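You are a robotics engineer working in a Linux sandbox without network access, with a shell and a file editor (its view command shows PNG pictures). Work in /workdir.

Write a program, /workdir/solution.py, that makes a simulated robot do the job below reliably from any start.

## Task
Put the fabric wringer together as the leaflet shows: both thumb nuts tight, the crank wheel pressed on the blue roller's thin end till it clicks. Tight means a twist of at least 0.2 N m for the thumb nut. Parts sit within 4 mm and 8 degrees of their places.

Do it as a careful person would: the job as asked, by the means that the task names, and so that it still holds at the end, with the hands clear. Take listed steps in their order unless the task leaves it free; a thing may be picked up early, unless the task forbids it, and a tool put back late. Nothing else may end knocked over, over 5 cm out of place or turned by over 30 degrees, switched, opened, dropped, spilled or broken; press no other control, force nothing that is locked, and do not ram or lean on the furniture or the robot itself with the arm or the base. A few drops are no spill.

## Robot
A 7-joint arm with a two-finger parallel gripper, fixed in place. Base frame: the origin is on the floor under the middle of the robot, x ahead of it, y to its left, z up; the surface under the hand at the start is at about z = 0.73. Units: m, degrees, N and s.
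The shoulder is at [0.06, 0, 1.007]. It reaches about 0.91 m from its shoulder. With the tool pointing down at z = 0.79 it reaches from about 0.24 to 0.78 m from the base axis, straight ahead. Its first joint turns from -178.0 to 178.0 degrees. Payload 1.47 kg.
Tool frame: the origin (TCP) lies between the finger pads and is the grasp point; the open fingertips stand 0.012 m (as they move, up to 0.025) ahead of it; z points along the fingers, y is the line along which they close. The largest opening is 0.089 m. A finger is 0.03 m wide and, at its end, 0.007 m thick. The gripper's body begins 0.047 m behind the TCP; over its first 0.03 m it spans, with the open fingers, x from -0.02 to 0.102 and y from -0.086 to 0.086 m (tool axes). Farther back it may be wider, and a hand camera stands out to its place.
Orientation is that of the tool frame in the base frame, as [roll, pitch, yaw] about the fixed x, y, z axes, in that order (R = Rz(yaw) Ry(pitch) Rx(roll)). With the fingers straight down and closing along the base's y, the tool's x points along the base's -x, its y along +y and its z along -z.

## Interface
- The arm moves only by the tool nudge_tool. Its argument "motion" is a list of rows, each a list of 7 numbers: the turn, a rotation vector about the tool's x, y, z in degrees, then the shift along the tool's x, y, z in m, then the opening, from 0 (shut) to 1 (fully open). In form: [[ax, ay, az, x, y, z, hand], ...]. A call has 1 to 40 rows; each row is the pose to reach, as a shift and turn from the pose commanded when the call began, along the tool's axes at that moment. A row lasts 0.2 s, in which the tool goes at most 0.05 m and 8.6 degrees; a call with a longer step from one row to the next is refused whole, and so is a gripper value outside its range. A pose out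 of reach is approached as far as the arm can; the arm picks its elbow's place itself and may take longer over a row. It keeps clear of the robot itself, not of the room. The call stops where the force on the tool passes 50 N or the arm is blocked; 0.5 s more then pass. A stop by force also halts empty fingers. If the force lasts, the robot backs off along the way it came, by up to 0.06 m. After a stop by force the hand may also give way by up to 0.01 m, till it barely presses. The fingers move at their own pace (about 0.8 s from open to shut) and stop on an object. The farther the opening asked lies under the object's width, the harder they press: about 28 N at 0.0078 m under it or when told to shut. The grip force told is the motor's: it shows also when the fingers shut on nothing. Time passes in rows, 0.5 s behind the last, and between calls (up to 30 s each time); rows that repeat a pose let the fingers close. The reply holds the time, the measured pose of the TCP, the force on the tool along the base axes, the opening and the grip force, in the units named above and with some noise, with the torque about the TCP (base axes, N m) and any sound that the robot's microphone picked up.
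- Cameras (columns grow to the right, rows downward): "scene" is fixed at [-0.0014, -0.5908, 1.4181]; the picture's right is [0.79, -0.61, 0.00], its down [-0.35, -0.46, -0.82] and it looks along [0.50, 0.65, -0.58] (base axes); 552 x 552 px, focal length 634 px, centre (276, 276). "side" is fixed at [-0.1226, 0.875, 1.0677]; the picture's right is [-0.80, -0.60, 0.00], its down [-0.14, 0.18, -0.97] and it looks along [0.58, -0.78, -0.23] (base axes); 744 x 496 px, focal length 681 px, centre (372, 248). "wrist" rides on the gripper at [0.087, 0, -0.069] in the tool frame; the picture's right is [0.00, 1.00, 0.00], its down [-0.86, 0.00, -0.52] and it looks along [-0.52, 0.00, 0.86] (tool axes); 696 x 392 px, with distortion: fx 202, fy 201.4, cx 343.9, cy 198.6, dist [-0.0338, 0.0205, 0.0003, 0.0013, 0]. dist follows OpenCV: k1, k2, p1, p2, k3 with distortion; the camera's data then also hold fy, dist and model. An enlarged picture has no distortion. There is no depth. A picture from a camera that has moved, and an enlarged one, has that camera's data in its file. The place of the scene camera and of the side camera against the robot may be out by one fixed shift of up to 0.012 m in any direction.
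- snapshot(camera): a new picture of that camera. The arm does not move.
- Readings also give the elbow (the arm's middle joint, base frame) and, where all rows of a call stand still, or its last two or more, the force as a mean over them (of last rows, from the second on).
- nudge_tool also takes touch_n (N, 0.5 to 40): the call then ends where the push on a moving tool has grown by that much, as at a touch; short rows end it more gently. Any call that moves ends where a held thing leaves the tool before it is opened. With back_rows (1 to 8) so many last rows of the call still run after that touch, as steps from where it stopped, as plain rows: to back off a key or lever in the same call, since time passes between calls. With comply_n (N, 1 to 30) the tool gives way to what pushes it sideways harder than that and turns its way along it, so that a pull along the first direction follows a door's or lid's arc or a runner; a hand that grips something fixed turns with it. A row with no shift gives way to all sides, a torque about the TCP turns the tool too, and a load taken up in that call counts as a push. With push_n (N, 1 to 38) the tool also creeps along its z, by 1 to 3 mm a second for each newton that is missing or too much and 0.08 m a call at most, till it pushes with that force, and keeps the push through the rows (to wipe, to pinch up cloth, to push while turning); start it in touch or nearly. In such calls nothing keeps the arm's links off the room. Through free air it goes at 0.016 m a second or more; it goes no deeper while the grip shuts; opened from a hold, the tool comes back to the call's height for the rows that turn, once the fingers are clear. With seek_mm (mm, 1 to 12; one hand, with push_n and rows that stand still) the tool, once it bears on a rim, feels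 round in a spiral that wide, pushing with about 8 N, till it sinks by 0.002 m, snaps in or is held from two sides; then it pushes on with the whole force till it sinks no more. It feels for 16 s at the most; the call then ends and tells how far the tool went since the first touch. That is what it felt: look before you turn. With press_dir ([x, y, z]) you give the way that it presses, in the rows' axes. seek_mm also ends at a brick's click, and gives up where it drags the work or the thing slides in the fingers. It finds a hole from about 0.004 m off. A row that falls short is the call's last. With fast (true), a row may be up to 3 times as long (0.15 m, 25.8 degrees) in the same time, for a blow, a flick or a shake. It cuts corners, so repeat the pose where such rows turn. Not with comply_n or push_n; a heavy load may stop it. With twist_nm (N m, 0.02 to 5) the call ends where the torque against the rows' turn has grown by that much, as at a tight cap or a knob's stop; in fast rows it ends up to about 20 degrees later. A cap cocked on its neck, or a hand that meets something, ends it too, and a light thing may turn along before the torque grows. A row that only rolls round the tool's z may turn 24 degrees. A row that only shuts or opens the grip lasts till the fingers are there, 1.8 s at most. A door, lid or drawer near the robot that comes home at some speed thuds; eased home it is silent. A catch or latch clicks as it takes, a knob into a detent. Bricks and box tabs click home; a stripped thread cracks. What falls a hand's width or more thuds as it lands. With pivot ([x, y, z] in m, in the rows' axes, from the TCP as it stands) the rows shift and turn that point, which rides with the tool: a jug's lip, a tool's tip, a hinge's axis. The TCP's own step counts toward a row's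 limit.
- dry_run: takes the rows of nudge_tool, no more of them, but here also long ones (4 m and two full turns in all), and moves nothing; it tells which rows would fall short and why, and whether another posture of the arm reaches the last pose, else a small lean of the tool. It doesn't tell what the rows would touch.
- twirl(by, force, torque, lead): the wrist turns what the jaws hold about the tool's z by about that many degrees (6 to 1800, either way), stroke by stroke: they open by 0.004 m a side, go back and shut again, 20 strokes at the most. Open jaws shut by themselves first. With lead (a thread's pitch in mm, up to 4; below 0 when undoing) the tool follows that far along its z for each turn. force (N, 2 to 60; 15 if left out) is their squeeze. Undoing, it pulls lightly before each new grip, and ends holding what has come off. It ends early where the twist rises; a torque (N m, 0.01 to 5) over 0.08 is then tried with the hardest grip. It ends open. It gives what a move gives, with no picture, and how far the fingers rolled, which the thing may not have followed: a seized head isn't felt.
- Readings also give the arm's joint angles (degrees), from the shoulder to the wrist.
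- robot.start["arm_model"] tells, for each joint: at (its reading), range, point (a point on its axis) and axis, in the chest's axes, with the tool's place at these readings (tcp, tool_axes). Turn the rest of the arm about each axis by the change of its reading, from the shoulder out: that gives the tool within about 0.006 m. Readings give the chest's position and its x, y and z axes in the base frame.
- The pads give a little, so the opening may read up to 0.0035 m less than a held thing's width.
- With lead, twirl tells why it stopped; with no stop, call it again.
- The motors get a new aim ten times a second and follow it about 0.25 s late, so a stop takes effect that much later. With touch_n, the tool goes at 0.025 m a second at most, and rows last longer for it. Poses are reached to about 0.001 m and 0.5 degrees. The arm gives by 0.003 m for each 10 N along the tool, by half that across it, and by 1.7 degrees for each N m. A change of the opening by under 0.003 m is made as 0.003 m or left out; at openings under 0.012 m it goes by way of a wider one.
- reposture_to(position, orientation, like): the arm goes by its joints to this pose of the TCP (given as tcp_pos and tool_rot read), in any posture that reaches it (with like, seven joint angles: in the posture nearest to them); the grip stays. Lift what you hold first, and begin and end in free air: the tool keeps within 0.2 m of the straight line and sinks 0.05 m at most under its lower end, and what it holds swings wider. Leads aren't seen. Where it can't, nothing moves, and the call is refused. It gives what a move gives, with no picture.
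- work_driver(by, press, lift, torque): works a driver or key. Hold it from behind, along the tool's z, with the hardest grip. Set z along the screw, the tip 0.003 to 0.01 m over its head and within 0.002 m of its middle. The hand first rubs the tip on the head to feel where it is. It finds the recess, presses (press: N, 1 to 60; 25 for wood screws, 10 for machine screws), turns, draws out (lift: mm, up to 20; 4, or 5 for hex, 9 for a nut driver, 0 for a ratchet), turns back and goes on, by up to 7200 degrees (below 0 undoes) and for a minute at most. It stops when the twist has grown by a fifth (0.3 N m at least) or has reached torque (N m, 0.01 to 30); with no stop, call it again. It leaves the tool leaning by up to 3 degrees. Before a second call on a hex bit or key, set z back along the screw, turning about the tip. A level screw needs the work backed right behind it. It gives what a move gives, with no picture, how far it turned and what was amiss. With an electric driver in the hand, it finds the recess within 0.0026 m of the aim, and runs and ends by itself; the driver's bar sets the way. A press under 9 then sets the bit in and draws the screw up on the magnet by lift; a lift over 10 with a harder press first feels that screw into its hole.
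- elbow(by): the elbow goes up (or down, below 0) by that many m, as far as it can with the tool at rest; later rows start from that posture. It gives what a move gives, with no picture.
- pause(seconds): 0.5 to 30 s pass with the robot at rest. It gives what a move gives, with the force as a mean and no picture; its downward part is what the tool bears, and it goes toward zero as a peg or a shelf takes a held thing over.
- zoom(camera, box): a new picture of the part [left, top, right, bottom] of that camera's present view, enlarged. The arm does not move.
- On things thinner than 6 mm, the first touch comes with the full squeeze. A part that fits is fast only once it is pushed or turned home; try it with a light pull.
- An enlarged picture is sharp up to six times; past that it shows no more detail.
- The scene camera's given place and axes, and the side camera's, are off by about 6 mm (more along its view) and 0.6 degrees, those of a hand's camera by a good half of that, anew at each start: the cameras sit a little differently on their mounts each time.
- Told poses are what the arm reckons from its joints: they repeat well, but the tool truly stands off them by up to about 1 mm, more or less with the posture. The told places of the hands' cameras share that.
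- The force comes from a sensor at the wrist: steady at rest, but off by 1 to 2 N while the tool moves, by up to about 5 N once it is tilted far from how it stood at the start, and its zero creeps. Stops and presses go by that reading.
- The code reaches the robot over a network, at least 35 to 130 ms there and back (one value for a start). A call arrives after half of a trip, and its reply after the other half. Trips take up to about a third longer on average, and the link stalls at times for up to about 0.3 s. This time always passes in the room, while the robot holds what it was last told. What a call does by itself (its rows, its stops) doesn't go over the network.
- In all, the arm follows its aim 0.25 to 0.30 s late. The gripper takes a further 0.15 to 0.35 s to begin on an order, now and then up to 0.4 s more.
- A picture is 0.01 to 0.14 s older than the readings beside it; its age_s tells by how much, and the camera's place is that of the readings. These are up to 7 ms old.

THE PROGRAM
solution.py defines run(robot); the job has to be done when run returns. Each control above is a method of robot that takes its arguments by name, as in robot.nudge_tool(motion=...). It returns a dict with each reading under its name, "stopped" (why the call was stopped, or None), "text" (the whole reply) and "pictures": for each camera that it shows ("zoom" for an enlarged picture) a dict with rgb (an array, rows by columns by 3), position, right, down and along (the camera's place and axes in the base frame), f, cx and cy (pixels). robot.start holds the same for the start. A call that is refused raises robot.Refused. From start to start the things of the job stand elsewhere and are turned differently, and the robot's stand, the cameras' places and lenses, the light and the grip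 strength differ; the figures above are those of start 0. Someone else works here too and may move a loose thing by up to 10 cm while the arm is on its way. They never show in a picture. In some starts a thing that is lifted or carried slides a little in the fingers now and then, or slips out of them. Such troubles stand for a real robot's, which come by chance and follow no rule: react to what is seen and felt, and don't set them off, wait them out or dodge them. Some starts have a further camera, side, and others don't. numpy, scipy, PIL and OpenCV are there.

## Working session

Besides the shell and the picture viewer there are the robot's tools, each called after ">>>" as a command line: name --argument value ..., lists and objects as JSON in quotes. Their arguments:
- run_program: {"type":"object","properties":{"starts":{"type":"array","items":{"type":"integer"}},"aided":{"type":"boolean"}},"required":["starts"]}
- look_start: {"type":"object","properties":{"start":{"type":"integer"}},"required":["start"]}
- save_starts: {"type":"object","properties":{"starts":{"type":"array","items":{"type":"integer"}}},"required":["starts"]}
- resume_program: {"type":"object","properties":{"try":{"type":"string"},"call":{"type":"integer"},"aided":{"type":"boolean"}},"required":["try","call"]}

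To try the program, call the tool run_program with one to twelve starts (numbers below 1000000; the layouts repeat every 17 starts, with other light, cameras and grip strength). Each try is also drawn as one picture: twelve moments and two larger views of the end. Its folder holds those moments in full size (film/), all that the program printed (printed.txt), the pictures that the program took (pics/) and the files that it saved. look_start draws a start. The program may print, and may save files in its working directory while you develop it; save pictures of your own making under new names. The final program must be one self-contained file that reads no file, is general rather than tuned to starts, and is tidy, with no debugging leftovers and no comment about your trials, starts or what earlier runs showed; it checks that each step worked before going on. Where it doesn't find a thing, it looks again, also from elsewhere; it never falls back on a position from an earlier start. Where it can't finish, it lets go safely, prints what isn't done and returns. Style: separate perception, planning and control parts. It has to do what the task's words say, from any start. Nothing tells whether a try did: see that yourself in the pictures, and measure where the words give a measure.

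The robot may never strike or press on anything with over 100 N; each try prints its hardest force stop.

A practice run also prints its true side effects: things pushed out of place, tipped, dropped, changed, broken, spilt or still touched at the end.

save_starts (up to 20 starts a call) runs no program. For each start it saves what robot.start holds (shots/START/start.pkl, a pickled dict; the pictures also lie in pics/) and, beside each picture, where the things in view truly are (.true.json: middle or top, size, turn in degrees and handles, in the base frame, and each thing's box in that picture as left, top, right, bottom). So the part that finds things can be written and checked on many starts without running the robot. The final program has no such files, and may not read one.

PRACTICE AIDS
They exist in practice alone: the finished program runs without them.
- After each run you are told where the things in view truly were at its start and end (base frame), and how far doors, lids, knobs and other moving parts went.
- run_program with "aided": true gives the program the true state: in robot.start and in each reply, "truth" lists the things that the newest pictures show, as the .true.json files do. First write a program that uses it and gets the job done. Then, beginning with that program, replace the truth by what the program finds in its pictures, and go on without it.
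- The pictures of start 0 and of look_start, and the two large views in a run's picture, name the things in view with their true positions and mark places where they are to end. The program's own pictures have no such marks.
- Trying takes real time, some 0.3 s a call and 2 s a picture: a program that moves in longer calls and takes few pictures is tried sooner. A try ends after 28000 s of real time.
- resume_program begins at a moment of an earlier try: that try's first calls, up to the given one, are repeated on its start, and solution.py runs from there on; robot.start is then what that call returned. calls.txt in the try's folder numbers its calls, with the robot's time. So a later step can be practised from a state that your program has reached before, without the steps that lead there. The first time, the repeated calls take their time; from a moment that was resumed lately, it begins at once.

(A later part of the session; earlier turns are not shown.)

View /workdir/runs/077_start187/film.png

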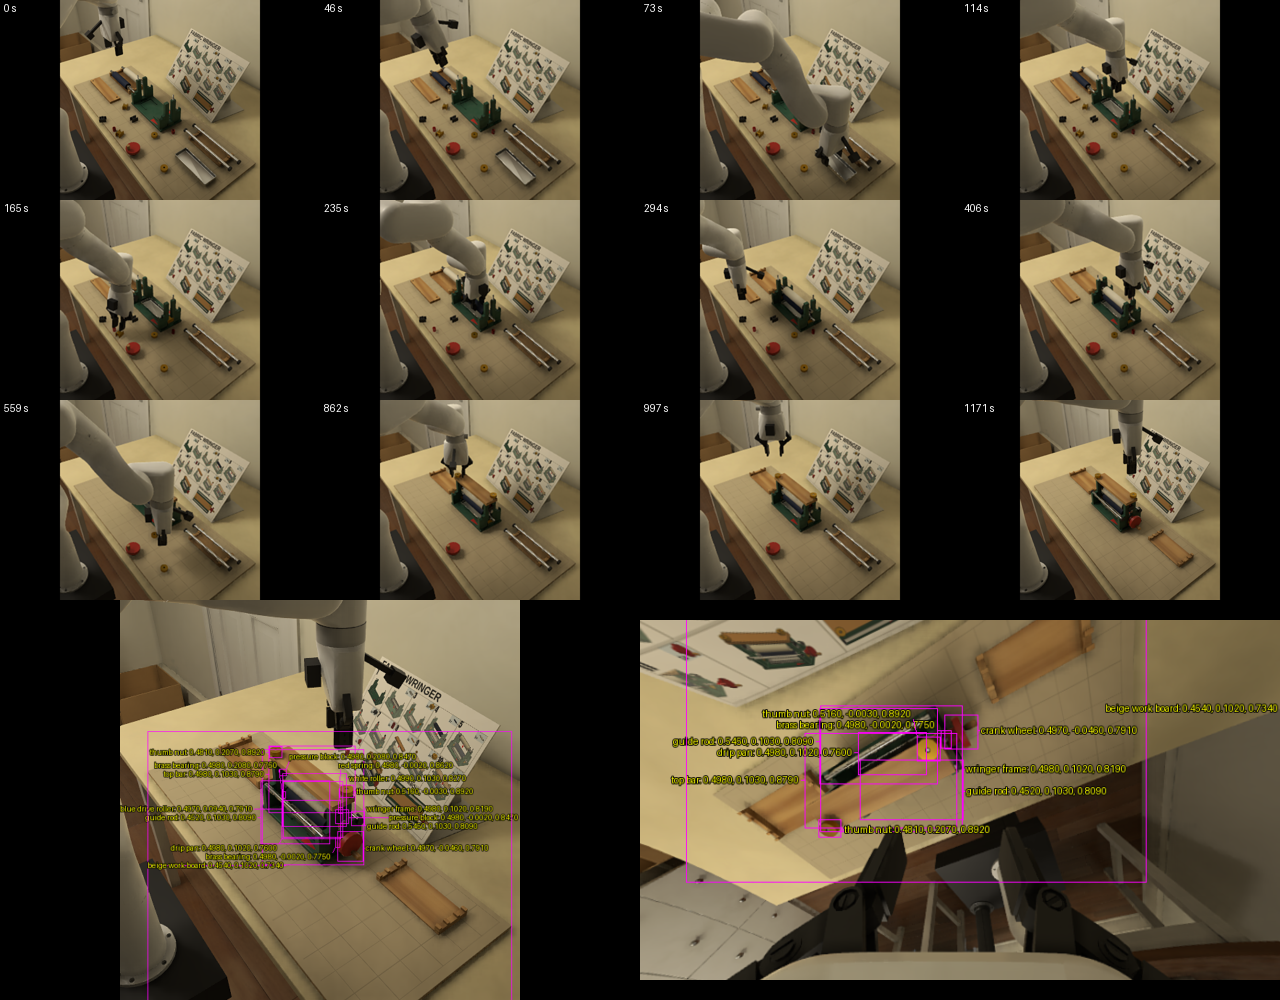

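```bash
cd /workdir; cat src/42_plan.py
```

```text
class Bench:
    """What is known to be on the table."""

    def __init__(self, height):
        self.height, self.frame, self.outward = height, None, X
        self.near, self.far = -np.inf, np.inf
        self.fitted, self.loose, self.fixtures, self.spots, self.berths = [], [], [], [], []
        self.overturned = None  # the kind of a flat part that is known to lie on its wrong face

    def place_frame(self, frame, height):
        self.height = height
        self.frame = self.on_mat(frame)
        sides = [e * frame[:3, axis] for e in ENDS for axis in (0, 1)]
        self.outward = max(sides, key=lambda side: side @ frame[:3, 3])

    @property
    def capped(self):
        return not self.wanted(BAR)

    def wanted(self, kind):
        """How many parts of a kind are still to be fitted."""
        return sum(s.kind is kind for s in LEAFLET) - sum(k is kind for k, _ in self.fitted)

    def lacks(self, kind, beside=False):
        """Whether fewer parts of a kind are known than wanted: anywhere, or beside the frame."""
        known = [item for item in self.loose if item.kind is kind and item.merit > 0.52]
        return sum(not (beside and self.in_frame(item)) for item in known) < self.wanted(kind)

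    def take_in(self, found):
        """Keeps the likeliest of the known and the newly seen parts, as many as are wanted."""
        items = [item for item in sifted(self.loose + found)
                 if self.near < item.middle @ self.outward < self.far]
        self.loose = [item for n, item in enumerate(items)
                      if sum(i.kind is item.kind for i in items[:n]) < self.wanted(item.kind)]

    def note_layout(self):
        """Learns from the parts as laid out which way the mat runs and where it surely is.

        The long parts lie along the mat, and the leaflet stands behind it.
        """
        anchors = [self.on_mat(i.anchor()) for i in self.loose if i.kind in LONG_KINDS]
        kinds = [i.kind for i in self.loose if i.kind in LONG_KINDS]
        self.fixtures = [(kind.cradle, at) for kind, at in zip(kinds, anchors) if kind.cradle]
        self.berths = [at for kind, at in zip(kinds, anchors) if not kind.cradle]
        if len(anchors) > 2:
            crossings = [at[:3, 1] * np.sign(at[:3, 1] @ self.outward) for at in anchors]
            mat = spin(Z, heading(np.median(crossings, axis=0)))
            low, high = np.percentile(apply(inverse(mat), np.array(anchors)[:, :3, 3]), (0, 100), 0)
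            foot = mat @ pose((high[0] + BEHIND, (low[1] + high[1]) / 2, self.height))
            self.outward, self.near, self.far = mat[:3, 0], low[0] - 0.2, high[0] + BEHIND
            self.fixtures.append((STAND, foot @ spin(Y, 30)))
            self.take_in([])
        places = np.array([self.frame[:3, 3], *(i.middle for i in self.loose)])
        places += 0.2 * (places.mean(axis=0) - places)
        self.spots = [self.on_mat(pose(a + s * (b - a))) for s in (0, 0.25, 0.5)
                      for a, b in itertools.permutations(places, 2)]

    def on_mat(self, where):
        return shifted(where, (self.height - where[2, 3]) * Z)

    def in_frame(self, item):
        middle = apply(inverse(self.frame), item.middle)
        return bool((np.abs(middle[:2]) < FRAME.solid.bounds[1, :2] + 0.01).all())

    def levels(self):
        """The heights at which a part may lie in the wringer: on the frame or on what is in it."""
        tops = [apply(at, kind.skin)[:, 2].max() for kind, at in self.fitted if kind in LONG_KINDS]
        return self.height + np.array([*LEDGES, max(tops, default=LEDGES[0])])

    def bears(self, item):
        """Whether an item seems to lie in the wringer or on it, rather than float above it."""
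        return self.in_frame(item) and self.gap(apply(item.pose, item.kind.skin), item) < 4 * MM

    def level_under(self, item):
        """The height of the surface on which an item most likely lies."""
        bottom = apply(item.pose, item.kind.skin)[:, 2].min()
        levels = [self.height, *(self.levels() if self.in_frame(item) else ())]
        return min(levels, key=lambda level: abs(level - bottom))

    def wringer(self):
        if self.frame is None:
            return []
        return [(FRAME.solid, self.frame), *((k.room, self.frame @ at) for k, at in self.fitted)]

    def bodies(self, without=None):
        return [*self.wringer(), *self.fixtures,
                *((i.kind.room, i.pose) for i in self.loose if i is not without)]

    def sunk(self, item):
        """How far an item reaches below the mat's top, if it lies beside the mat."""
        depth = self.height - apply(item.pose, item.kind.skin)[:, 2].min()
        return depth if depth > 4 * MM else 0.0

    def floor(self, points, item=None):
        """Height of the surface under each point.  Beside the mat it's known only at an item."""
        heights = np.full(len(points), self.height)
        if item is not None and self.sunk(item):
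            outline = apply(item.pose, item.kind.skin)
            foot = outline[outline[:, 2] < outline[:, 2].min() + 1.5 * MM]
            heights[points @ self.outward < (foot @ self.outward).max() - MM] -= self.sunk(item)
        return heights

    def gap(self, points, without=None, enough=0.03):
        """How far the points stay from all things on the table, up to a distance that is enough."""
        low, high = points.min(axis=0) - enough, points.max(axis=0) + enough
        for solid, where in self.bodies(without):
            corners = apply(where, solid.corners)
            if (corners.max(axis=0) > low).all() and (corners.min(axis=0) < high).all():
                local = apply(inverse(where), points)
                near = np.maximum(solid.bounds[0] - local, local - solid.bounds[1]).max(1) < enough
                if near.any():
                    enough = min(enough, solid.distance(local[near]).min())
                    if enough <= 0:
                        break
        return enough

    def room_to_turn(self, goal):
        """Whether the frame meets nothing on the table on its way to another pose."""
        others = [*self.fixtures, *((item.kind.room, item.pose) for item in self.loose)]
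        outline, stances = FRAME.skin[::5], between([self.frame, goal], 0.02, 10)[1:]
        return all(solid.distance(apply(inverse(where) @ stance, outline)).min() > 0.01
                   for stance in stances for solid, where in others)

    def free_spots(self, item, count, apart=0.05):
        """Roomy places on the mat, not far from an item."""
        def merit(spot):
            room = self.gap(spot[None, :3, 3] + 0.02 * Z, item, 0.07)
            from_frame = FRAME.solid.distance(apply(inverse(self.frame), [spot[:3, 3]]))[0]
            return (room + 0.3 * min(from_frame, 0.14) - 0.1 * abs(np.hypot(*spot[:2, 3]) - 0.47)
                    - 0.05 * np.linalg.norm(spot[:3, 3] - item.middle))

        chosen = []
        for spot in sorted(self.spots, key=merit, reverse=True):
            if len(chosen) < count and all(np.linalg.norm(spot - s) > apart for s in chosen):
                chosen.append(spot)
        return chosen

    def free_strips(self, item, run_up=0.0):
        """Poses on the mat with room for a flat part, and for a run-up along its length."""
        spots, ends = np.array(self.spots)[:, :3, 3], item.kind.solid.bounds[:, :1] * X
        strips = [spot @ spin(Z, heading(self.outward) + yaw)
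                  for spot in self.free_spots(item, 70, 0.02) for yaw in range(0, 360, 15)]
        strips = [strip for strip in strips if all(np.linalg.norm(spots - end, axis=1).min() < 0.05
                                                   for end in apply(strip, ends))]
        strips += [berth @ like for berth in self.berths for like in item.kind.likenesses]
        outline = np.vstack([item.kind.skin[::3] - back * X for back in (0, run_up)])
        return [strip for strip in strips if self.gap(apply(strip, outline), item, 0.02) > 0.012]


class Grip:
    """A way to hold a part, as the tool's pose in the part's frame.

    The fingers close along `closing` and point along `down`, leaning by `tilt` degrees about the
    closing line.  The point `centre` of the part lies `depth` behind their tips and `side` toward
    the hand camera.  Lengths in millimetres.
    """

    def __init__(self, width, centre, closing, down, depth, side=0, tilt=0, cost=0.0):
        along = turn(closing, tilt) @ down
        axes = np.array([np.cross(closing, along), closing, along]).T
        held_at = (side * MM, 0, fingertip(width) - depth * MM)
        self.pose = pose(np.array(centre) * MM - axes @ held_at, axes)
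        self.width, self.cost = width, cost


def fitting_grips(kind):
    """The grips with which a part can go in.  On a long part, an end lies under the camera."""
    def both_ways(centre, closing, down, choices):
        return [Grip(kind.across, centre, e * closing, down, *choice)
                for e in ENDS for choice in choices]

    if kind is PAN:
        return both_ways((0, 0, 16), Y, -Z, [(9.5, 18)])
    if kind is BAR:
        return both_ways((0, 0, 12), Y, -Z, [(10, -25)])
    if kind in (BLUE_ROLLER, WHITE_ROLLER):
        return both_ways((0, 0, 0), Y, X, [(9, 18), (5, 18, 0, 0.3)])
    if kind is ROD:
        return both_ways((0, 0, 0), Y, X, [(7, -27), (4, -27, 0, 0.3)])
    if kind is SPRING:
        return both_ways((0, 0, 20), X, -Z, [(5, side, 0, abs(side) / 10) for side in (0, -8, 8)])
    if kind is NUT:
        return both_ways((0, 0, 15), Y, -Z, [(12, 0)])[:1]
    if kind is WHEEL:
        return both_ways((0, 0, 25), Y, -Z, [(11.6, 0, tilt, abs(abs(tilt) - 45) / 50)
                                             for tilt in (-55, -45, -35, 35, 45)])[:5]
    depth = 6.5 if kind is BEARING else 4
    return both_ways((0, 0, 9), X, -Z, [(depth, side, 0, abs(side) / 20) for side in (0, -7, 7)]
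                     + [(3, 0, tilt, 1.0) for tilt in (-15, 15)])


def shifting_grips(item, rest, sunk=0.0):
    """The best grips on a small part that keep the fingers off the table now and in a new rest.

    sunk: how far the part now reaches below the surface that the fingers have to clear.
    """
    kind, (down, later) = item.kind, (p[:3, :3].T @ -Z for p in (item.pose, rest))
    if not kind.round:
        jaws = [(kind.across, X), (0.030, Y)]
    else:
        tipped = [unit(np.cross(Z, d)) for d in (down, later) if abs(d[2]) < 0.97]
        jaws = [(kind.across, c) for c in tipped[:1] or [turn(Z, a) @ X for a in range(0, 180, 30)]]
    skin = kind.solid.skin(MM) / MM
    offsets = np.array(list(itertools.product(range(-20, 21), np.arange(-8, 12.1, 0.5))))
    grips = []
    for (width, axis), e, tilt in itertools.product(jaws, ENDS, TILTS):
        closing = e * axis
        if max(abs(closing @ down), abs(closing @ later)) > 0.2:
            continue
        contact = skin[skin @ closing > (skin @ closing).max() - 0.1]
        contact = contact[::1 + len(contact) // 80]
        centre = contact.mean(axis=0) - closing * (contact @ closing).mean()
        level = unit(down - closing * (closing @ down))
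        along = turn(closing, tilt) @ level
        plane = np.array([np.cross(along, closing), along])
        tips = centre + offsets @ plane
        free = np.all([tips @ d + 15 * abs(plane[0] @ d) < (skin @ d).max() - gap
                       for d, gap in ((down, 1.5 + sunk / MM), (later, 1.5))], axis=0)
        within = ((contact - centre) @ plane.T)[None] - offsets[:, None]
        bite = np.minimum(15 - np.abs(within[..., 0]), -within[..., 1]).clip(0, 3).mean(axis=1) / 3
        costs = 0.3 / (bite + 0.01) + np.abs(offsets[:, 0]) / 30
        costs[~free | (bite <= 0.08)] = np.inf
        for index in {np.where(zone, costs, np.inf).argmin()
                      for zone in (True, offsets[:, 0] > 7, offsets[:, 0] < -7)}:
            if np.isfinite(costs[index]):
                side, depth = offsets[index]
                grips.append(Grip(width, centre, closing, level, depth, side, tilt,
                                  costs[index] + (tilt / 60) ** 2 / 2))
    return grips


def end_grip(kind):
    """The grip for turning a flat part over: with the pads' corners, leaning out past its end."""
    end = (kind.solid.bounds[1, 0] - STUB) / MM
    return Grip(kind.across, (end, 0, 9.5), Y, -Z, depth=5, side=-9, tilt=LEAN_OUT)


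def somersault(kind, goal):
    """Tool poses that lay a flat part, held by one end, down on its other face.

    The hand leans the other way, till the part hangs past the vertical.  Then it sets the free
    end on the mat and comes down in an arc, while the part swivels between the pads.  It draws
    that end along a little, so as never to push against it.
    """
    half, tip = kind.solid.bounds[1, 0], fingertip(kind.across)
    radius, swivel = 2 * half - STUB - 3 * MM, pose((-9 * MM, 0, tip - 5 * MM))
    poses = []
    for angle in np.linspace(15, 90, 10):
        sine, cosine = math.sin(math.radians(angle)), math.cos(math.radians(angle))
        behind = radius * (1 - sine) + 0.03 * (1 - angle / 90)
        place = (half - STUB - behind, 0, radius * cosine + 8 * MM * sine)
        lean = LEAN_BACK * ramp(angle, 60, 23)
        poses.append(goal @ pose(place, downward(0) @ turn(Y, -lean)) @ inverse(swivel))
    return poses


def placings(kind, rest, spots):
    """Poses of a small part that stands in a given way on the spots, turned every way."""
    rest = shifted(rest, -apply(rest, kind.solid.middle) * (1, 1, 0)
                   - Z * apply(rest, kind.skin)[:, 2].min())
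    return [spot @ spin(Z, yaw) @ rest for spot in spots for yaw in range(0, 360, 30)]


class Plan:
    """How a part gets from where it lies to a goal: pick and put are poses of the tool."""

    def __init__(self, cost, grip, pick, opening, goal, drop):
        self.cost, self.grip, self.pick, self.opening = cost, grip, pick, opening
        self.goal, self.drop, self.shifting = goal, drop, False


def cost_of(plan):
    return plan.cost if plan else 100


class Planner:
    """Chooses grips, postures and paths that keep the hand clear of everything."""

    MARGIN = 0.018

    def __init__(self, kinematics, bench, eye):
        self.kinematics, self.bench, self.eye = kinematics, bench, eye
        self.spurned = []

    def efforts(self, tools, lift=0.06):
        """The strain of each tool pose, infinite unless the arm can also rise from it."""
        tools = np.array(tools).reshape(-1, 4, 4)
        efforts = np.full(len(tools), np.inf)
        sane = tools[:, 2, 2] < -0.25
        if sane.any():
            both = np.concatenate([tools[sane], [shifted(t, lift * Z) for t in tools[sane]]])
            efforts[sane] = self.kinematics.postures(both)[1].reshape(2, -1).max(axis=0)
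        return efforts

    def aversion(self, tool):
        """A cost for trying again at a pose of the tool at which something went wrong."""
        gaps = [gap_between(tool, other) for other in self.spurned]
        return sum(2.5 for distance, angle in gaps if distance < 0.02 and angle < 8)
< truncated lines 301-350 >
...ol[2, 2] < -0.25 and self.off_floor(tool, grip.width):
                    crowding = self.crowding(tool, opening, item)
                    if np.isfinite(crowding):
                        cost = 0.5 * crowding + (drop - drops[0]) / 0.01 + self.aversion(tool)
                        options.append((cost, goal, drop, tool))
                        break
        if not options:
            return np.inf, None, None
        tools = [o[3] for o in options]
        costs = np.minimum(self.efforts(tools), self.efforts(tools, 0.018) + 0.7)
        costs += [o[0] for o in options]
        return costs.min(), *options[costs.argmin()][1:3]

    def plan(self, item, grips, goals, drops=(0.0,), likenesses=(UPRIGHT,), patience=12):
        """The cheapest way to bring an item to one of the goals, or None."""
        best = None
        for grip in sorted(grips, key=lambda g: g.cost):
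            if patience == 0:
                break
            if not self.off_floor(shifted(goals[0] @ grip.pose, drops[-1] * Z), grip.width):
                continue
            taking, pick, opening = self.best_pick(item, [grip], likenesses, item)
            if np.isfinite(taking):
                putting, goal, drop = self.best_put(item, grip, goals, drops)
                if np.isfinite(putting):
                    patience -= 1
                    if best is None or grip.cost + taking + putting < best.cost:
                        best = Plan(grip.cost + taking + putting, grip, pick, opening, goal, drop)
        return best

    def suits(self, item, plan):
        """Whether a plan's pick is still clear of the things around the item."""
        return np.isfinite(self.crowding(plan.pick, plan.opening, item, 1.6 * MM))

    def plan_fitting(self, item, step):
        """The way from where an item lies straight into the wringer, if there is one."""
        kind = item.kind
        if kind is self.bench.overturned:
            return None
        likenesses = [like for like in kind.likenesses
                      if kind.patch is not None or (item.pose @ like)[2, 2] > 0.95]
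        return self.plan(item, fitting_grips(kind), [self.bench.frame @ s for s in step.seats],
                         step.drops, likenesses)

    def plan_somersault(self, item):
        """The best pose at which to lay an overturned part down right side up, or None."""
        strips = self.bench.free_strips(item, 0.05)
        arcs = [somersault(item.kind, strip) for strip in strips]
        costs = np.array([self.efforts(arc, 0.02).max() + self.aversion(arc[0]) for arc in arcs])
        for index in np.argsort(costs)[:np.isfinite(costs).sum()]:
            if all(np.isfinite(self.crowding(tool, item.kind.across + RELEASE, item, 8 * MM))
                   for tool in arcs[index]):
                return strips[index]
        return None

    def plan_overturning(self, item):
        """The way to take an overturned part by one end, if there is room to turn it over."""
        kind, grip = item.kind, end_grip(item.kind)
        cost, pick, opening = self.best_pick(item, [grip], kind.likenesses, item)
        if not np.isfinite(cost) or self.plan_somersault(item) is None:
            return None
        return Plan(cost, grip, pick, opening, pick @ inverse(grip.pose), 0)

    def plan_bringing_out(self, item):
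        """The way for an overturned part to a place where it can be taken by one end."""
        kind, grip, likenesses = item.kind, end_grip(item.kind), item.kind.likenesses
        goals = [strip for strip in self.bench.free_strips(item)
                 if np.isfinite(self.best_pick(Item(kind, strip), [grip], likenesses, item)[0])]
        return self.plan(item, fitting_grips(kind), goals, likenesses=likenesses) if goals else None

    def plan_shifting(self, item):
        """The way to a roomy spot: upright if possible, else lying so that it can be stood up."""
        kind, spots = item.kind, self.bench.free_spots(item, 4)
        uprights = (UPRIGHT, END_FOR_END) if kind in (SPRING, BEARING) else (UPRIGHT,)
        depths = {0.0, self.bench.sunk(item)}
        if self.bench.in_frame(item):
            depths |= {1.5 * MM, 7 * MM, 13 * MM}  # ribs or the pan's rim may be in the way

        def grips_for(rest):
            return [grip for sunk in depths for grip in shifting_grips(item, rest, sunk)]

        for rest in uprights:
            plan = self.plan(item, grips_for(rest), placings(kind, rest, spots[:2]))
            if plan:
                return plan
        down = item.pose[:3, :3].T @ -Z
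        side = unit(down * (1, 1, 0)) if abs(down[2]) < 0.9 else Y
        if not kind.round:
            side = Y * (np.sign(side[1]) or 1)
        lying = pose(rotation=aligning(side, -Z))
        grips = [grip for rest in uprights for grip in shifting_grips(Item(kind, lying), rest)
                 if (rest @ grip.pose)[2, 2] < -0.45]
        goals = placings(kind, lying, spots)
        costs = np.array([self.best_pick(Item(kind, goal), grips, [UPRIGHT], item)[0]
                          for goal in goals])
        goals = [goals[i] for i in np.argsort(costs)[:6] if np.isfinite(costs[i])]
        return self.plan(item, grips_for(lying), goals) if goals else None

    def plan_dragging(self, item):
        """Where the shut fingers press on a hemmed-in part, and the way to draw it out, or None."""
        outline = apply(item.pose, item.kind.skin)
        if abs(outline[:, 2].min() - self.bench.level_under(item)) > 4 * MM:
            return None
        tops = []
        for along in (0, 0.05, -0.05) if item.kind in LONG_KINDS else (0,):
            place = item.middle + along * item.anchor()[:3, 0]
            around = outline[np.hypot(*(outline - place)[:, :2].T) < 0.016]
            tops.append(place * (1, 1, 0) + (around[:, 2].max() + fingertip(0)) * Z)
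        here, options = self.bench.gap(outline, item), []
        spots = np.array(self.bench.spots)[:, :3, 3]
        for yaw in range(0, 360, 15):
            way = 0.04 * turn(Z, yaw) @ X
            gaps = [self.bench.gap(outline + share * way, item) for share in (0.2, 0.4, 0.7, 1)]
            if min(gaps) > min(here, 4 * MM) - MM:
                astray = np.hypot(*(item.middle + way - spots)[:, :2].T).min()
                options.append((astray / 3 - gaps[-1] - min(gaps), way))
        for top, (_, way) in itertools.product(tops, sorted(options, key=lambda option: option[0])):
            tools = [pose(top, downward(heading(way) + yaw)) for yaw in (0, 180, 90, -90)]
            costs = self.efforts(tools) + (0, 0, 1, 1) + [
                self.aversion(t) + sum(self.crowding(shifted(t, share * way), 0, item)
                                       for share in (0, 0.5, 1)) for t in tools]
            if np.isfinite(costs.min()):
                return tools[costs.argmin()], way
        return None

    def can_put(self, step):
        """Whether some grip takes a step's part up to its place and into it."""
        goals = [self.bench.frame @ seat for seat in step.seats]
        run_up = 0.04 * self.bench.frame[:3, :3] @ step.way
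        for grip in fitting_grips(step.kind):
            efforts = self.efforts([shifted(goal @ grip.pose, run_up) for goal in goals], 0.018)
            within = list(itertools.compress(goals, np.isfinite(efforts)))
            if np.isfinite(self.best_put(None, grip, within, step.drops)[0]):
                return True
        return False

    def plan_turning(self, item, step):
        """A pose of the wringer at which the hand reaches a step's place, if it doesn't as it is.

        The wringer is also drawn in, so that it has room to be turned back.
        """
        if self.can_put(step):
            return None
        options = []
        for angle, way in itertools.product(range(30, 121, 15), ENDS):
            other = Planner(self.kinematics, copy.copy(self.bench), self.eye)
            stance = self.bench.frame @ pose(-WHEEL_ROOM * X, turn(Z, way * angle))
            other.bench.frame = stance
            if self.bench.room_to_turn(stance) and other.can_put(step):
                options.append((cost_of(other.plan_fitting(item, step)) + angle / 90, stance))
        return min(options, key=lambda option: option[0])[1] if options else None

    def wringer_handle(self, goal):
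        """The tool's pose in the frame that holds the top bar best on the way to a goal."""
        def cost(handle):
            joints, strains = self.kinematics.postures([self.bench.frame @ handle, goal @ handle])
            return strains.sum() + np.ptp(joints, axis=0).max() / 100

        grips = [Grip(BAR.across, (0, 0, 12), e * Y, -Z, 11) for e in ENDS]
        return min((BAR_SEAT @ grip.pose for grip in grips), key=cost)

    def cleared(self, tool, cloud):
        """The pose, raised till a cloud of points that rides with the tool is clear of all."""
        while True:
            points = apply(tool, cloud)
            room = min(self.bench.gap(points, None, self.MARGIN),
                       points[:, 2].min() - self.bench.height)
            if room > self.MARGIN - 0.1 * MM:
                return tool
            tool = shifted(tool, max(self.MARGIN - room, 5 * MM) * Z)

    def within_reach(self, tool, cloud):
        """The nearest pose in free air that the arm reaches: more upright, or nearer its middle."""
        outward = (tool[:3, 3] - self.kinematics.shoulder) * (1, 1, 0)
        inward = unit(outward) * np.sign(0.4 - np.linalg.norm(outward))
        lean, axis = angle_between(tool[:3, 2], -Z), np.cross(tool[:3, 2], -Z)
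        righted = [pose(tool[:3, 3], turn(axis, by) @ tool[:3, :3])
                   for by in np.arange(2, min(lean, 15) + 0.1, 2)]
        drawn_in = [shifted(tool, by * inward) for by in np.arange(1, 20) * 0.015]
        for option in [tool, *righted, *drawn_in]:
            free = self.cleared(option, cloud)
            if np.isfinite(self.efforts([free], 0.015)[0]):
                return free
        return None

    def path(self, start, joints, end, end_joints, cloud, inward=0.0):
        """Waypoints that rise over whatever lies between two poses, and turn as the joints do.

        inward: how far the path bends toward the robot.
        """
        turned = np.abs(end_joints - joints)[4:].max()
        count = math.ceil(max(1, gap_between(start, end)[0] / 0.025, turned / 12))
        shares = np.linspace(0, 1, count + 1)
        guides = self.kinematics.forward(joints + np.outer(shares, end_joints - joints))[0]
        ends = np.array([start[:3, 3], end[:3, 3]]) - guides[[0, -1], :3, 3] * (1, 1, 0)
        poses = [pose(guide[:3, 3] * (1, 1, 0) + ends[0] + s * (ends[1] - ends[0]), guide[:3, :3])
                 for s, guide in zip(shares, guides)]
        poses = [shifted(p, -inward * math.sin(math.pi * s) ** 0.5 * unit(p[:3, 3] * (1, 1, 0)))
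                 for s, p in zip(shares[1:-1], poses[1:-1])]
        poses = between([start, *poses, end], 0.05, 10)
        heights = np.array([self.cleared(p, cloud)[2, 3] for p in poses])
        heights = np.minimum(np.maximum.accumulate(heights),
                             np.maximum.accumulate(heights[::-1])[::-1])
        heights = ndimage.maximum_filter1d(heights, 3, mode="nearest")
        return [shifted(p, (h - p[2, 3]) * Z) for p, h in zip(poses, heights)] + [end]


def crosswise(frame):
    """The heading across the frame that leads away from the robot."""
    return heading(frame[:3, 1] * np.copysign(1, frame[:3, 1] @ frame[:3, 3]))


def hovering(pick):
    """The tool pose from which the hand has its last look at a part."""
    return shifted(pick @ pose(-0.05 * Z), 0.025 * Z)


def viewpoint(camera, point, yaw, distance, aside=15, lean=0):
    """The tool pose from which a point lies that far from the hand camera.

    aside: the angle from the fingers' direction to the point.  lean: how far the fingers point
    away from straight down, toward the camera's side.
    """
    rotation = downward(yaw) @ turn(Y, lean)
    return pose(point - rotation @ (camera.told[:3, 3] + distance * turn(Y, -aside) @ Z), rotation)


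class Step:
    """One line of the leaflet: a part and its place in the frame (millimetres).

    entry: how far from its place it first meets the frame.  turns: the ways round in which it
    may go there.  drops: how far above its place it may be let go, the best first.  way: the
    direction from which it comes.  Nudges are the pushes (N) that help it in, each with how far
    around it feels for the way.  Slack is how far short of its place it may seem to stop.
    """

    def __init__(self, kind, place, entry, turns=(UPRIGHT,), drops=(0,), way=Z):
        self.kind, self.entry, self.drops, self.way = kind, entry * MM, np.array(drops) * MM, way
        self.seats = [pose(np.array(place) * MM) @ t for t in turns]
        self.nudges = [(7, 4 * MM)] if kind in (NUT, WHEEL) else [(6, 0), (9, 0), (12, 0)]
        self.slack = {PAN: 12, ROD: 4.5, BAR: 7, BLUE_ROLLER: 7, WHITE_ROLLER: 7}.get(kind, 2) * MM
        self.play = (1, 1, 0.5, 2, 2, 2) if kind in SMALL_KINDS else (1.2, 0.7, 0.4, 0.3, 0.3, 0.5)

    def mishaps(self):
        """Where the part may have been caught on the way to its seat."""
        seat, middle = self.seats[0], pose(self.kind.solid.middle)
        tilts = (0, 30, -30, 60, -60, 90) if self.kind is SPRING else (0,)
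        caught = [shifted(seat @ middle @ spin(X, tilt) @ inverse(middle), rise * self.way)
                  for tilt in tilts for rise in np.arange(0, self.entry + 8 * MM, 4 * MM)
                  if tilt or rise > min(self.slack, 7 * MM)]
        if self.kind is ROD:
            caught += [pose(seat[:3, 3] + (e * 7 * MM, 0, 4 * MM), turn(Y, 2 * e) @ seat[:3, :3])
                       for e in ENDS]
        return caught


RELEASE = 6 * MM
STUB, LEAN_OUT, LEAN_BACK = 20 * MM, 50, 62  # how a flat part is held and swung to turn it over
WHEEL_ROOM = 33 * MM  # how much longer the wringer is with its wheel
TILTS = (0, -15, 15, -32, 32, -45, 45, -58, 58)
ANY_WAY = [spin(Z, yaw) for yaw in range(0, 360, 30)]
LEAFLET = [
    Step(PAN, (0, 0, 13.3), 5.3),
    *(Step(BEARING, (e * 105, 0, 27.3), 106.7, drops=range(50, 80, 2)) for e in ENDS),
    Step(BLUE_ROLLER, (0, 0, 52.3), 88.7, [LYING]),
    Step(WHITE_ROLLER, (1, 0, 88.3), 52.7, [LYING]),  # pressing the wheel on nudges it back
    *(Step(BLOCK, (e * 105, 0, 95.3), 38.7, drops=(0, 2, 4, 8)) for e in ENDS),
    *(Step(SPRING, (e * 105, 0, 113.3), 20.7, drops=(4.5,)) for e in ENDS),
    Step(BAR, BAR_SEAT[:3, 3] / MM, 26),
    *(Step(NUT, (e * 105, e * 17.5, 146), 14, ANY_WAY) for e in ENDS),
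    *(Step(ROD, (0, e * 45.5, 70.5), 11,
           [pose(e * np.clip(20 - lean, 0, 8) / 2 * MM * Y) @ spin(X, -e * lean) @ LYING
            for lean in (40, 35, 30, 25, 20, 15, 13.5, 12, 9, 3)], range(0, 80, 2)) for e in ENDS),
    Step(WHEEL, (120.5, 0, 52.3), 17, [LYING @ way for way in ANY_WAY], way=X),
]
```

```bash
cd /workdir; cat src/50_arm.py src/52_move.py; cat dev/x_12.py
```

```text
# ======================================================================================
# Control
# ======================================================================================

class Setback(Exception):
    """A step went wrong in a way that a fresh look and another try may mend."""


class Dropped(Setback):
    """The part has left the fingers."""

    def __init__(self):
        super().__init__("the part left the fingers")


class Arm:
    """Moves the tool by poses in the base frame and keeps the latest readings."""

    GIVE = 0.3 * MM

    def __init__(self, robot):
        self.robot, self.clicked = robot, False
        self._read(robot.start)
        self.aim = self.tool
        self.opening = self.width

    def _read(self, reply):
        rotation = Rotation.from_euler("xyz", reply["tool_rot"], degrees=True).as_matrix()
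        self.tool = pose(reply["tcp_pos"], rotation)
        self.joints = np.array(reply["joint angles"])
        self.force = np.array(reply.get("mean force") or reply["ft_force"])
        self.torque = np.array(reply["wrist_torque"])
        self.width = reply["grip_width"]
        self.text = reply["text"]
        heard = [line for line in self.text.splitlines() if line.startswith("heard")]
        self.clicked |= any("snap" in line or "click" in line for line in heard)

    def _rows(self, poses):
        """The poses as rows of a motion, whose turns run on past half a turn."""
        rows, turned, opening = [], np.zeros(3), min(1, self.opening / FULL_OPENING)
        for step in (inverse(self.aim) @ p for p in poses):
            short = rotation_vector(step[:3, :3])
            turned = min(short, short - 360 * unit(short), key=lambda v: np.linalg.norm(v - turned))
            rows.append([*turned.tolist(), *step[:3, 3].tolist(), opening])
        return rows

    def _track(self, expected):
        """Keeps the commanded pose in step with the measured one, past the arm's small scatter."""
        shift = self.tool[:3, 3] - expected[:3, 3]
        lean = rotation_vector(self.tool[:3, :3] @ expected[:3, :3].T)
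        slack = 0.8 * MM + 0.3 * MM * np.linalg.norm(self.force)
        shift -= np.clip(shift, -slack, slack)
        lean -= np.clip(lean, -0.5, 0.5)
        rotation = turn(lean, np.linalg.norm(lean)) @ expected[:3, :3]
        self.aim = pose(expected[:3, 3] + shift, rotation)

    def follow(self, waypoints, stride=0.04, swing=8.0, hold=0, **options):
        """Goes through the poses.  Returns whether a touch or a block has stopped it."""
        poses = between([self.aim, *waypoints], stride, swing)[1:]
        poses += poses[-1:] * hold
        while poses:
            count = 1
            while count < min(40, len(poses)) and gap_between(self.aim, poses[count])[1] < 165:
                count += 1
            batch, poses = poses[:count], poses[count:]
            reply = self.robot.nudge_tool(motion=self._rows(batch), **options)
            self._read(reply)
            why = reply["stopped"] or ""
            if "as much as was asked" in why:
                self._track(self._nearest_on([self.aim, *batch]))
                return True
            if why or "out of reach" in self.text:
                self._halt(why)
                return True
            self._track(batch[-1])
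        return False

    def _halt(self, why):
        """Takes the arm's pose as its aim after a call that has ended early."""
        self.aim = self.tool
        if "left the tool" in why:
            raise Dropped

    def _nearest_on(self, poses):
        fine = between(poses, 0.2 * MM, 0.3)
        places = np.array([p[:3, 3] + 0.03 * p[:3, 0] for p in fine])
        here = self.tool[:3, 3] + 0.03 * self.tool[:3, 0]
        return fine[np.linalg.norm(places - here, axis=1).argmin()]

    def move(self, *waypoints, **options):
        """A move through free air, which nothing ought to stop."""
        if self.follow(waypoints, **options):
            raise Setback("the arm stopped short")

    def feel(self, target, newtons, stride=0.005):
        """A slow move that ends at a touch.  Returns whether it touched."""
        return self.follow([target], stride=stride, touch_n=newtons)

    def push(self, direction, newtons, seek=0):
        """Presses on with a steady force, and gives way to the sides or feels round for a hole."""
        before, manner = self.force, {"seek_mm": seek / MM} if seek else {"comply_n": 1}
        reply = self.robot.nudge_tool(motion=self._rows([self.aim] * 4), push_n=newtons,
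                                      press_dir=(direction @ self.aim[:3, :3]).tolist(), **manner)
        self._read(reply)
        self._halt(reply["stopped"] or "")
        pressing = max(0, (before - self.force) @ direction)
        self.aim = shifted(self.tool, self.GIVE * pressing * direction)

    def rub(self, offsets, newtons):
        """Slides the fingertips through level offsets while they press down with a steady force."""
        start, stride = self.aim, 1.5 * MM
        waypoints = [start, *(shifted(start, offset) for offset in offsets)]
        while len(poses := [start] * 6 + between(waypoints, stride, 1)) > 40:
            stride *= 1.2
        self._read(self.robot.nudge_tool(motion=self._rows(poses), push_n=newtons))
        self.aim = self.tool

    def true_up(self):
        """Takes out most of the small miss between the commanded pose and the measured one."""
        miss = np.clip(self.aim[:3, 3] - self.tool[:3, 3], -MM, MM)
        self.follow([shifted(self.aim, 0.7 * miss)])

    def set_opening(self, opening):
        self.opening = max(0.0, opening)
        self.follow([self.aim])

    def reaches(self, waypoints):
        """Whether the arm, from its present posture, gets through the poses."""
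        stride, swing = 0.05, 12.0
        while len(poses := between([self.aim, *waypoints], stride, swing)[1:]) > 40:
            stride, swing, waypoints = stride * 1.3, swing * 1.3, waypoints[::-2][::-1]
        return "every row is in reach" in self.robot.dry_run(motion=self._rows(poses))["text"]

    def reposture(self, target, joints):
        """Goes to a pose by way of the joints.  Returns whether there was a way."""
        angles = Rotation.from_matrix(target[:3, :3]).as_euler("xyz", degrees=True)
        try:
            reply = self.robot.reposture_to(position=target[:3, 3].tolist(),
                                            orientation=angles.tolist(), like=joints.tolist())
        except self.robot.Refused:
            return False
        self._read(reply)
        self._track(target)
        if reply["stopped"]:
            self._halt(reply["stopped"])
            raise Setback("the arm stopped short")
        return True

    def rest(self):
        """Stands still for a moment, for a steady reading of the force."""
        self._read(self.robot.pause(seconds=0.5))

    def twirl(self, degrees, pitch, torque=None):
        """Screws what is between the fingers.  Returns how far, and why it stopped, if it did."""
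        limit = {"torque": torque} if torque else {}
        reply = self.robot.twirl(by=float(np.clip(degrees, -1800, 1800)), lead=pitch / MM, **limit)
        self._read(reply)
        self.aim, self.opening = self.tool, self.width
        return abs(reply["fingers rolled"]), reply["stopped"] or ""


class Hand:
    """Takes the hand, and the part in it, through free air and up to things."""

    EASING = 4 * MM  # the arm's give, lifted by this much, takes about 13 N off a heavy thing

    def __init__(self, arm, planner):
        self.arm, self.planner = arm, planner
        self.load = None

    def body(self):
        return hand_solid(round(self.arm.width, 4)), self.arm.tool

    def bodies(self):
        """The hand and its load, as things that hide others."""
        loads = [(self.load.kind.room, self.arm.tool @ self.load.pose)] if self.load else []
        return [self.body(), *loads]

    def cloud(self):
        """Points on the hand and its load, in the tool frame."""
        points = hand_skin(round(max(self.arm.width, self.arm.opening), 3))
        if self.load:
            points = np.vstack([points, apply(self.load.pose, self.load.kind.skin)])
        return points

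    def move(self, *waypoints, stride=0.04):
        self.arm.move(*waypoints, stride=min(stride, 0.03) if self.load else stride, hold=1)
        if self.load and self.arm.width < self.load.kind.across / 2:
            raise Dropped

    def free_pose(self, tool):
        """The nearest pose that is clear of all things and within reach."""
        free = self.planner.within_reach(tool, self.cloud())
        if free is None:
            raise Setback("a place is out of reach")
        return free

    def _path(self, end, inward=0.0):
        joints, strain = self.planner.kinematics.postures([end])
        if not np.isfinite(strain[0]):
            raise Setback("a place is out of reach")
        start, cloud = self.arm.aim, self.cloud()
        return self.planner.path(start, self.arm.joints, end, joints[0], cloud, inward)

    def aloft(self, tool):
        """The same turn of the tool, high up where the arm can swing freely."""
        shoulder = self.planner.kinematics.shoulder
        outward = unit((tool[:3, 3] - shoulder) * (1, 1, 0))
        above = (shoulder + 0.15 * tool[:3, 2]) * (1, 1, 0) + (self.planner.bench.height + 0.32) * Z
        options = [pose(above + radius * outward, tool[:3, :3])
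                   for radius in (0.42, 0.5, 0.34, 0.58)]
        return options[np.isfinite(self.planner.kinematics.postures(options)[1]).argmax()]

    def climb(self):
        """Goes high up, over whatever lies on the way.

        Where the tool can't keep its turn on the way up, the whole arm lifts from the shoulder.
        """
        here, joints, shoulder = self.arm.aim, self.arm.joints, self.planner.kinematics.shoulder
        top = self.aloft(here)
        if self.arm.follow(self.planner.path(here, joints, top, joints, self.cloud())):
            arm = shifted(self.arm.aim, -shoulder)
            lift = math.degrees((top - self.arm.aim)[2, 3] / np.linalg.norm(arm[:3, 3]))
            self.arm.follow([shifted(spin(np.cross(arm[:3, 3], Z), angle) @ arm, shoulder)
                             for angle in np.arange(0, max(lift, 1), 3)])

    def swing(self, end):
        """Goes by the arm's joints, from high up, to a pose that is high up too."""
        here = self.arm.aim[:3, 3]
        plain = self.aloft(pose(here, downward(heading(here - self.planner.kinematics.shoulder))))
        joints, strain = self.planner.kinematics.postures([end, plain])
        if not np.isfinite(strain[0]):
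            raise Setback("a place is out of reach")
        if not self.arm.reposture(end, joints[0]):
            if not self.arm.reposture(plain, joints[1]):
                self.arm.follow([plain])
            if not self.arm.reposture(end, joints[0]):
                raise Setback("the arm finds no way to change its posture")

    def travel(self, end):
        """Goes to a pose over everything between; changes the arm's posture if it has to.

        With a load, which had better not go high up, it tries ways nearer the robot first.
        """
        for inward in (0, 0.04, 0.08, 0.12) if self.load else (0,):
            if self.arm.reaches(path := self._path(end, inward)):
                break
        else:
            self.climb()
            self.swing(self.aloft(end))
            path = self._path(end)
        self.move(*path)

    def rise(self):
        """Goes up till it is clear of all things.  Fingers that have lost their part open first."""
        if not self.load and self.arm.opening == 0 and self.arm.width > 3 * MM:
            self.arm.set_opening(self.arm.width + RELEASE)
        above = self.planner.cleared(self.arm.aim, self.cloud())
        if above[2, 3] > self.arm.aim[2, 3]:
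            free = self.planner.within_reach(self.arm.aim, self.cloud())
            straight = free is None or np.hypot(*(free - above)[:2, 3]) > MM
            self.arm.follow([above if straight else free], stride=0.02)

    def let_go(self, away=None):
        """Opens the fingers a little and draws them back, by a given shift or along themselves."""
        self.load = None
        self.arm.set_opening(self.arm.width + RELEASE + 0.5 * MM)
        away = -0.02 * self.arm.aim[:3, 2] if away is None else away
        self.arm.follow([shifted(self.arm.aim, away)], stride=0.007)
        self.rise()

    def descend(self, tool):
        """Comes straight down on a pose from free air.  Returns whether it has met something."""
        self.travel(self.free_pose(shifted(tool, 0.03 * Z)))
        self.move(shifted(tool, (self.arm.aim[2, 3] - tool[2, 3]) * Z))
        return self.arm.feel(tool, 4)

    def drag(self, item, tool, way):
        """Draws a part along the table, with the shut fingers pressing on its top."""
        self.arm.opening = 0.0
        if (not self.descend(shifted(tool, 8 * MM * Z))
                and self.arm.feel(shifted(tool, -0.018 * Z), 3, 0.003)):
            self.arm.follow([shifted(self.arm.aim, -MM * Z)])
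            self.arm.feel(shifted(self.arm.aim, way), 10, 0.004)
            item.pose = shifted(item.pose, 0.75 * way)
        item.seen_closely = False
        self.rise()

    def slide(self, start, end, width):
        """Grips a heavy thing, takes some of its weight and slides it to another tool pose."""
        self.arm.opening = width + 0.016
        if self.descend(start):
            raise Setback("the fingers met something on the way down")
        self.arm.set_opening(0)
        if abs(self.arm.width - width) < 4 * MM:
            square, end = self.arm.width, shifted(end, self.EASING * Z)
            way = np.sign(rotation_vector(start[:3, :3].T @ end[:3, :3])[2])
            self.arm.follow([shifted(start, self.EASING * Z)])
            if not self.arm.follow([end], stride=0.004, swing=3):
                self.arm.follow([end @ spin(Z, way * skew(square, self.arm.width))], swing=3)
            self.arm.follow([shifted(self.arm.aim, -self.EASING * Z)])
        self.let_go()

    def grip(self, item, plan):
        """Lowers the fingers round a part and closes them."""
        self.descend(plan.pick)
        if self.arm.tool[2, 3] > plan.pick[2, 3] + 2.5 * MM:
            raise Setback("the fingers met something on the way down")
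        self.arm.set_opening(0)
        if not -4 * MM < self.arm.width - plan.grip.width < 2 * MM:
            self.arm.set_opening(plan.opening)
            raise Setback("the fingers didn't close on the part")
        missed = apply(inverse(self.arm.tool), plan.pick[:3, 3]) * (1, 0, 1)
        self.load = Item(item.kind, shifted(inverse(plan.grip.pose), missed))
        self.planner.bench.loose.remove(item)
# turn a nut upside down by deceiving the program, then let it deal with it
_way=way_up; _D.deceive=False
def way_up(n,v,s):
    r=_way(n,v,s)
    return r@COLLAR_OVER if _D.deceive else r
_loc=locate
def locate(item,*a,**k):
    r=_loc(item,*a,**k)
    if _D.deceive and r is not None and r.kind is NUT and abs(r.pose[2,2])<=.7: r.pose=r.pose@COLLAR_OVER
    return r
_rev=Hold.review
def _r(s,*a): return (s.load,False) if _D.deceive else _rev(s,*a)
Hold.review=_r
def _f(s,st):
    if LEAFLET.index(st)!=10: return
    if not hasattr(_D,'done'):
        _D.done=True; _D.deceive=True
        try:
            nuts=[i for i in s.bench.loose if i.kind is NUT]; item=max(nuts,key=lambda i:i.middle@s.bench.outward)
            s.scout.inspect(item); L('FLIPPING'); s.attempt=5
            for _ in range(3):
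                if item.pose[2,2]>.95: break
                if s.take(item,s.planner.plan_shifting): s.set_down(s.plan.goal)
                else: L('NO WAY'); break
                item=s.bench.loose[-1]
        finally: _D.deceive=False; s.attempt=1
        item.pose=item.pose if item.pose[2,2]>.95 else item.pose
        _D.other=[i for i in s.bench.loose if i.kind is NUT and i is not item]
        for o in _D.other: o.kind=_DUMMY
        item.seen_closely=False
    L('RIGHTING'); s.fetch(st); L('HELD'); s.scout.look_at_load(); L(_true(NUT,s.arm.tool[:3,3])); s.set_down(s.origin)
_DUMMY=copy.copy(NUT)
Assembly.fit=_f
Assembly.TRIES=4
```

```bash
cd /workdir; cat runs/074_start172/printed.txt; cat dev/sheet.py; cat dev/clean.py; ls runs/074_start172 runs/074_start172/film; sed -n 1,3p runs/074_start172/calls.txt
```

```text
bearing: the fingers didn't close on the part
bearing: it isn't where it was seen
bearing: the part left the fingers
pressure block: it has slid in the fingers
spring: the part left the fingers
spring: it is nowhere to be seen
spring: it is nowhere to be seen
spring: it is nowhere to be seen
spring: it is nowhere to be seen
spring: it isn't in its place
spring: it is nowhere to be seen
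spring: it is nowhere to be seen
spring: it is nowhere to be seen
spring: it is nowhere to be seen
Not fitted: spring, top bar, thumb nut, thumb nut, guide rod, guide rod, crank wheel
import glob,cv2,numpy as np,sys
d='runs/'+sys.argv[1]; t0,t1=float(sys.argv[2]),float(sys.argv[3]); most=int(sys.argv[4]) if len(sys.argv)>4 else 16
calls=[l.split() for l in open(d+'/calls.txt')]
zt=[(float(c[1]),int(c[0])) for c in calls if c[-1]=='zoom']
files=sorted(glob.glob(d+'/pics/*_zoom.png'),key=lambda f:int(f.split('/')[-1].split('_')[0]))
sel=[(t,n,f) for (t,n),f in zip(zt,files[-len(zt):]) if t0<=t<=t1][:most]
tiles=[]
for t,n,f in sel:
    im=cv2.imread(f); im=np.clip(im*1.3,0,255).astype(np.uint8); k=min(348/im.shape[1],196/im.shape[0]); im=cv2.resize(im,None,fx=k,fy=k,interpolation=cv2.INTER_AREA)
    T=np.zeros((196,348,3),np.uint8); T[:im.shape[0],:im.shape[1]]=im[:196,:348]; cv2.putText(T,f'{t:.0f}s #{n}',(4,16),0,.55,(255,0,255),2); tiles.append(T)
while len(tiles)%4: tiles.append(np.zeros((196,348,3),np.uint8))
cv2.imwrite('dev/sheet.png',np.vstack([np.hstack(tiles[i:i+4]) for i in range(0,len(tiles),4)]))
exec(open('/workdir/dev/rv.py').read())
class Clean:
    """zoom pictures of any run, by call number"""
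    def __init__(s,name):
        s.d='/workdir/runs/'+name
        ns=[int(l.split()[0]) for l in open(s.d+'/calls.txt') if l.split()[-1]=='zoom']
        fs=sorted(glob.glob(s.d+'/pics/*_zoom.png'),key=lambda f:int(f.split('/')[-1].split('_')[0]))
        s.f=dict(zip(ns,fs[-len(ns):])); s.mount=np.eye(4); s.balance=None
        w=json.load(open(s.d+'/pics/000_wrist.json')); s.w=w
    def view(s,n):
        j=json.load(open(s.f[n][:-3]+'json')); j['rgb']=cv2.imread(s.f[n])[:,:,::-1].copy()
        return View(j,s.mount,s.balance)
runs/074_start172:
calls.txt
film
film.png
pics
printed.txt
solution.py

runs/074_start172/film:
00_0s.png
01_45s.png
02_94s.png
03_136s.png
04_196s.png
05_284s.png
06_403s.png
07_557s.png
08_775s.png
09_909s.png
10_1064s.png
11_1216s.png
1 3.4 s reposture_to
2 3.5 s zoom
3 4.1 s dry_run
```

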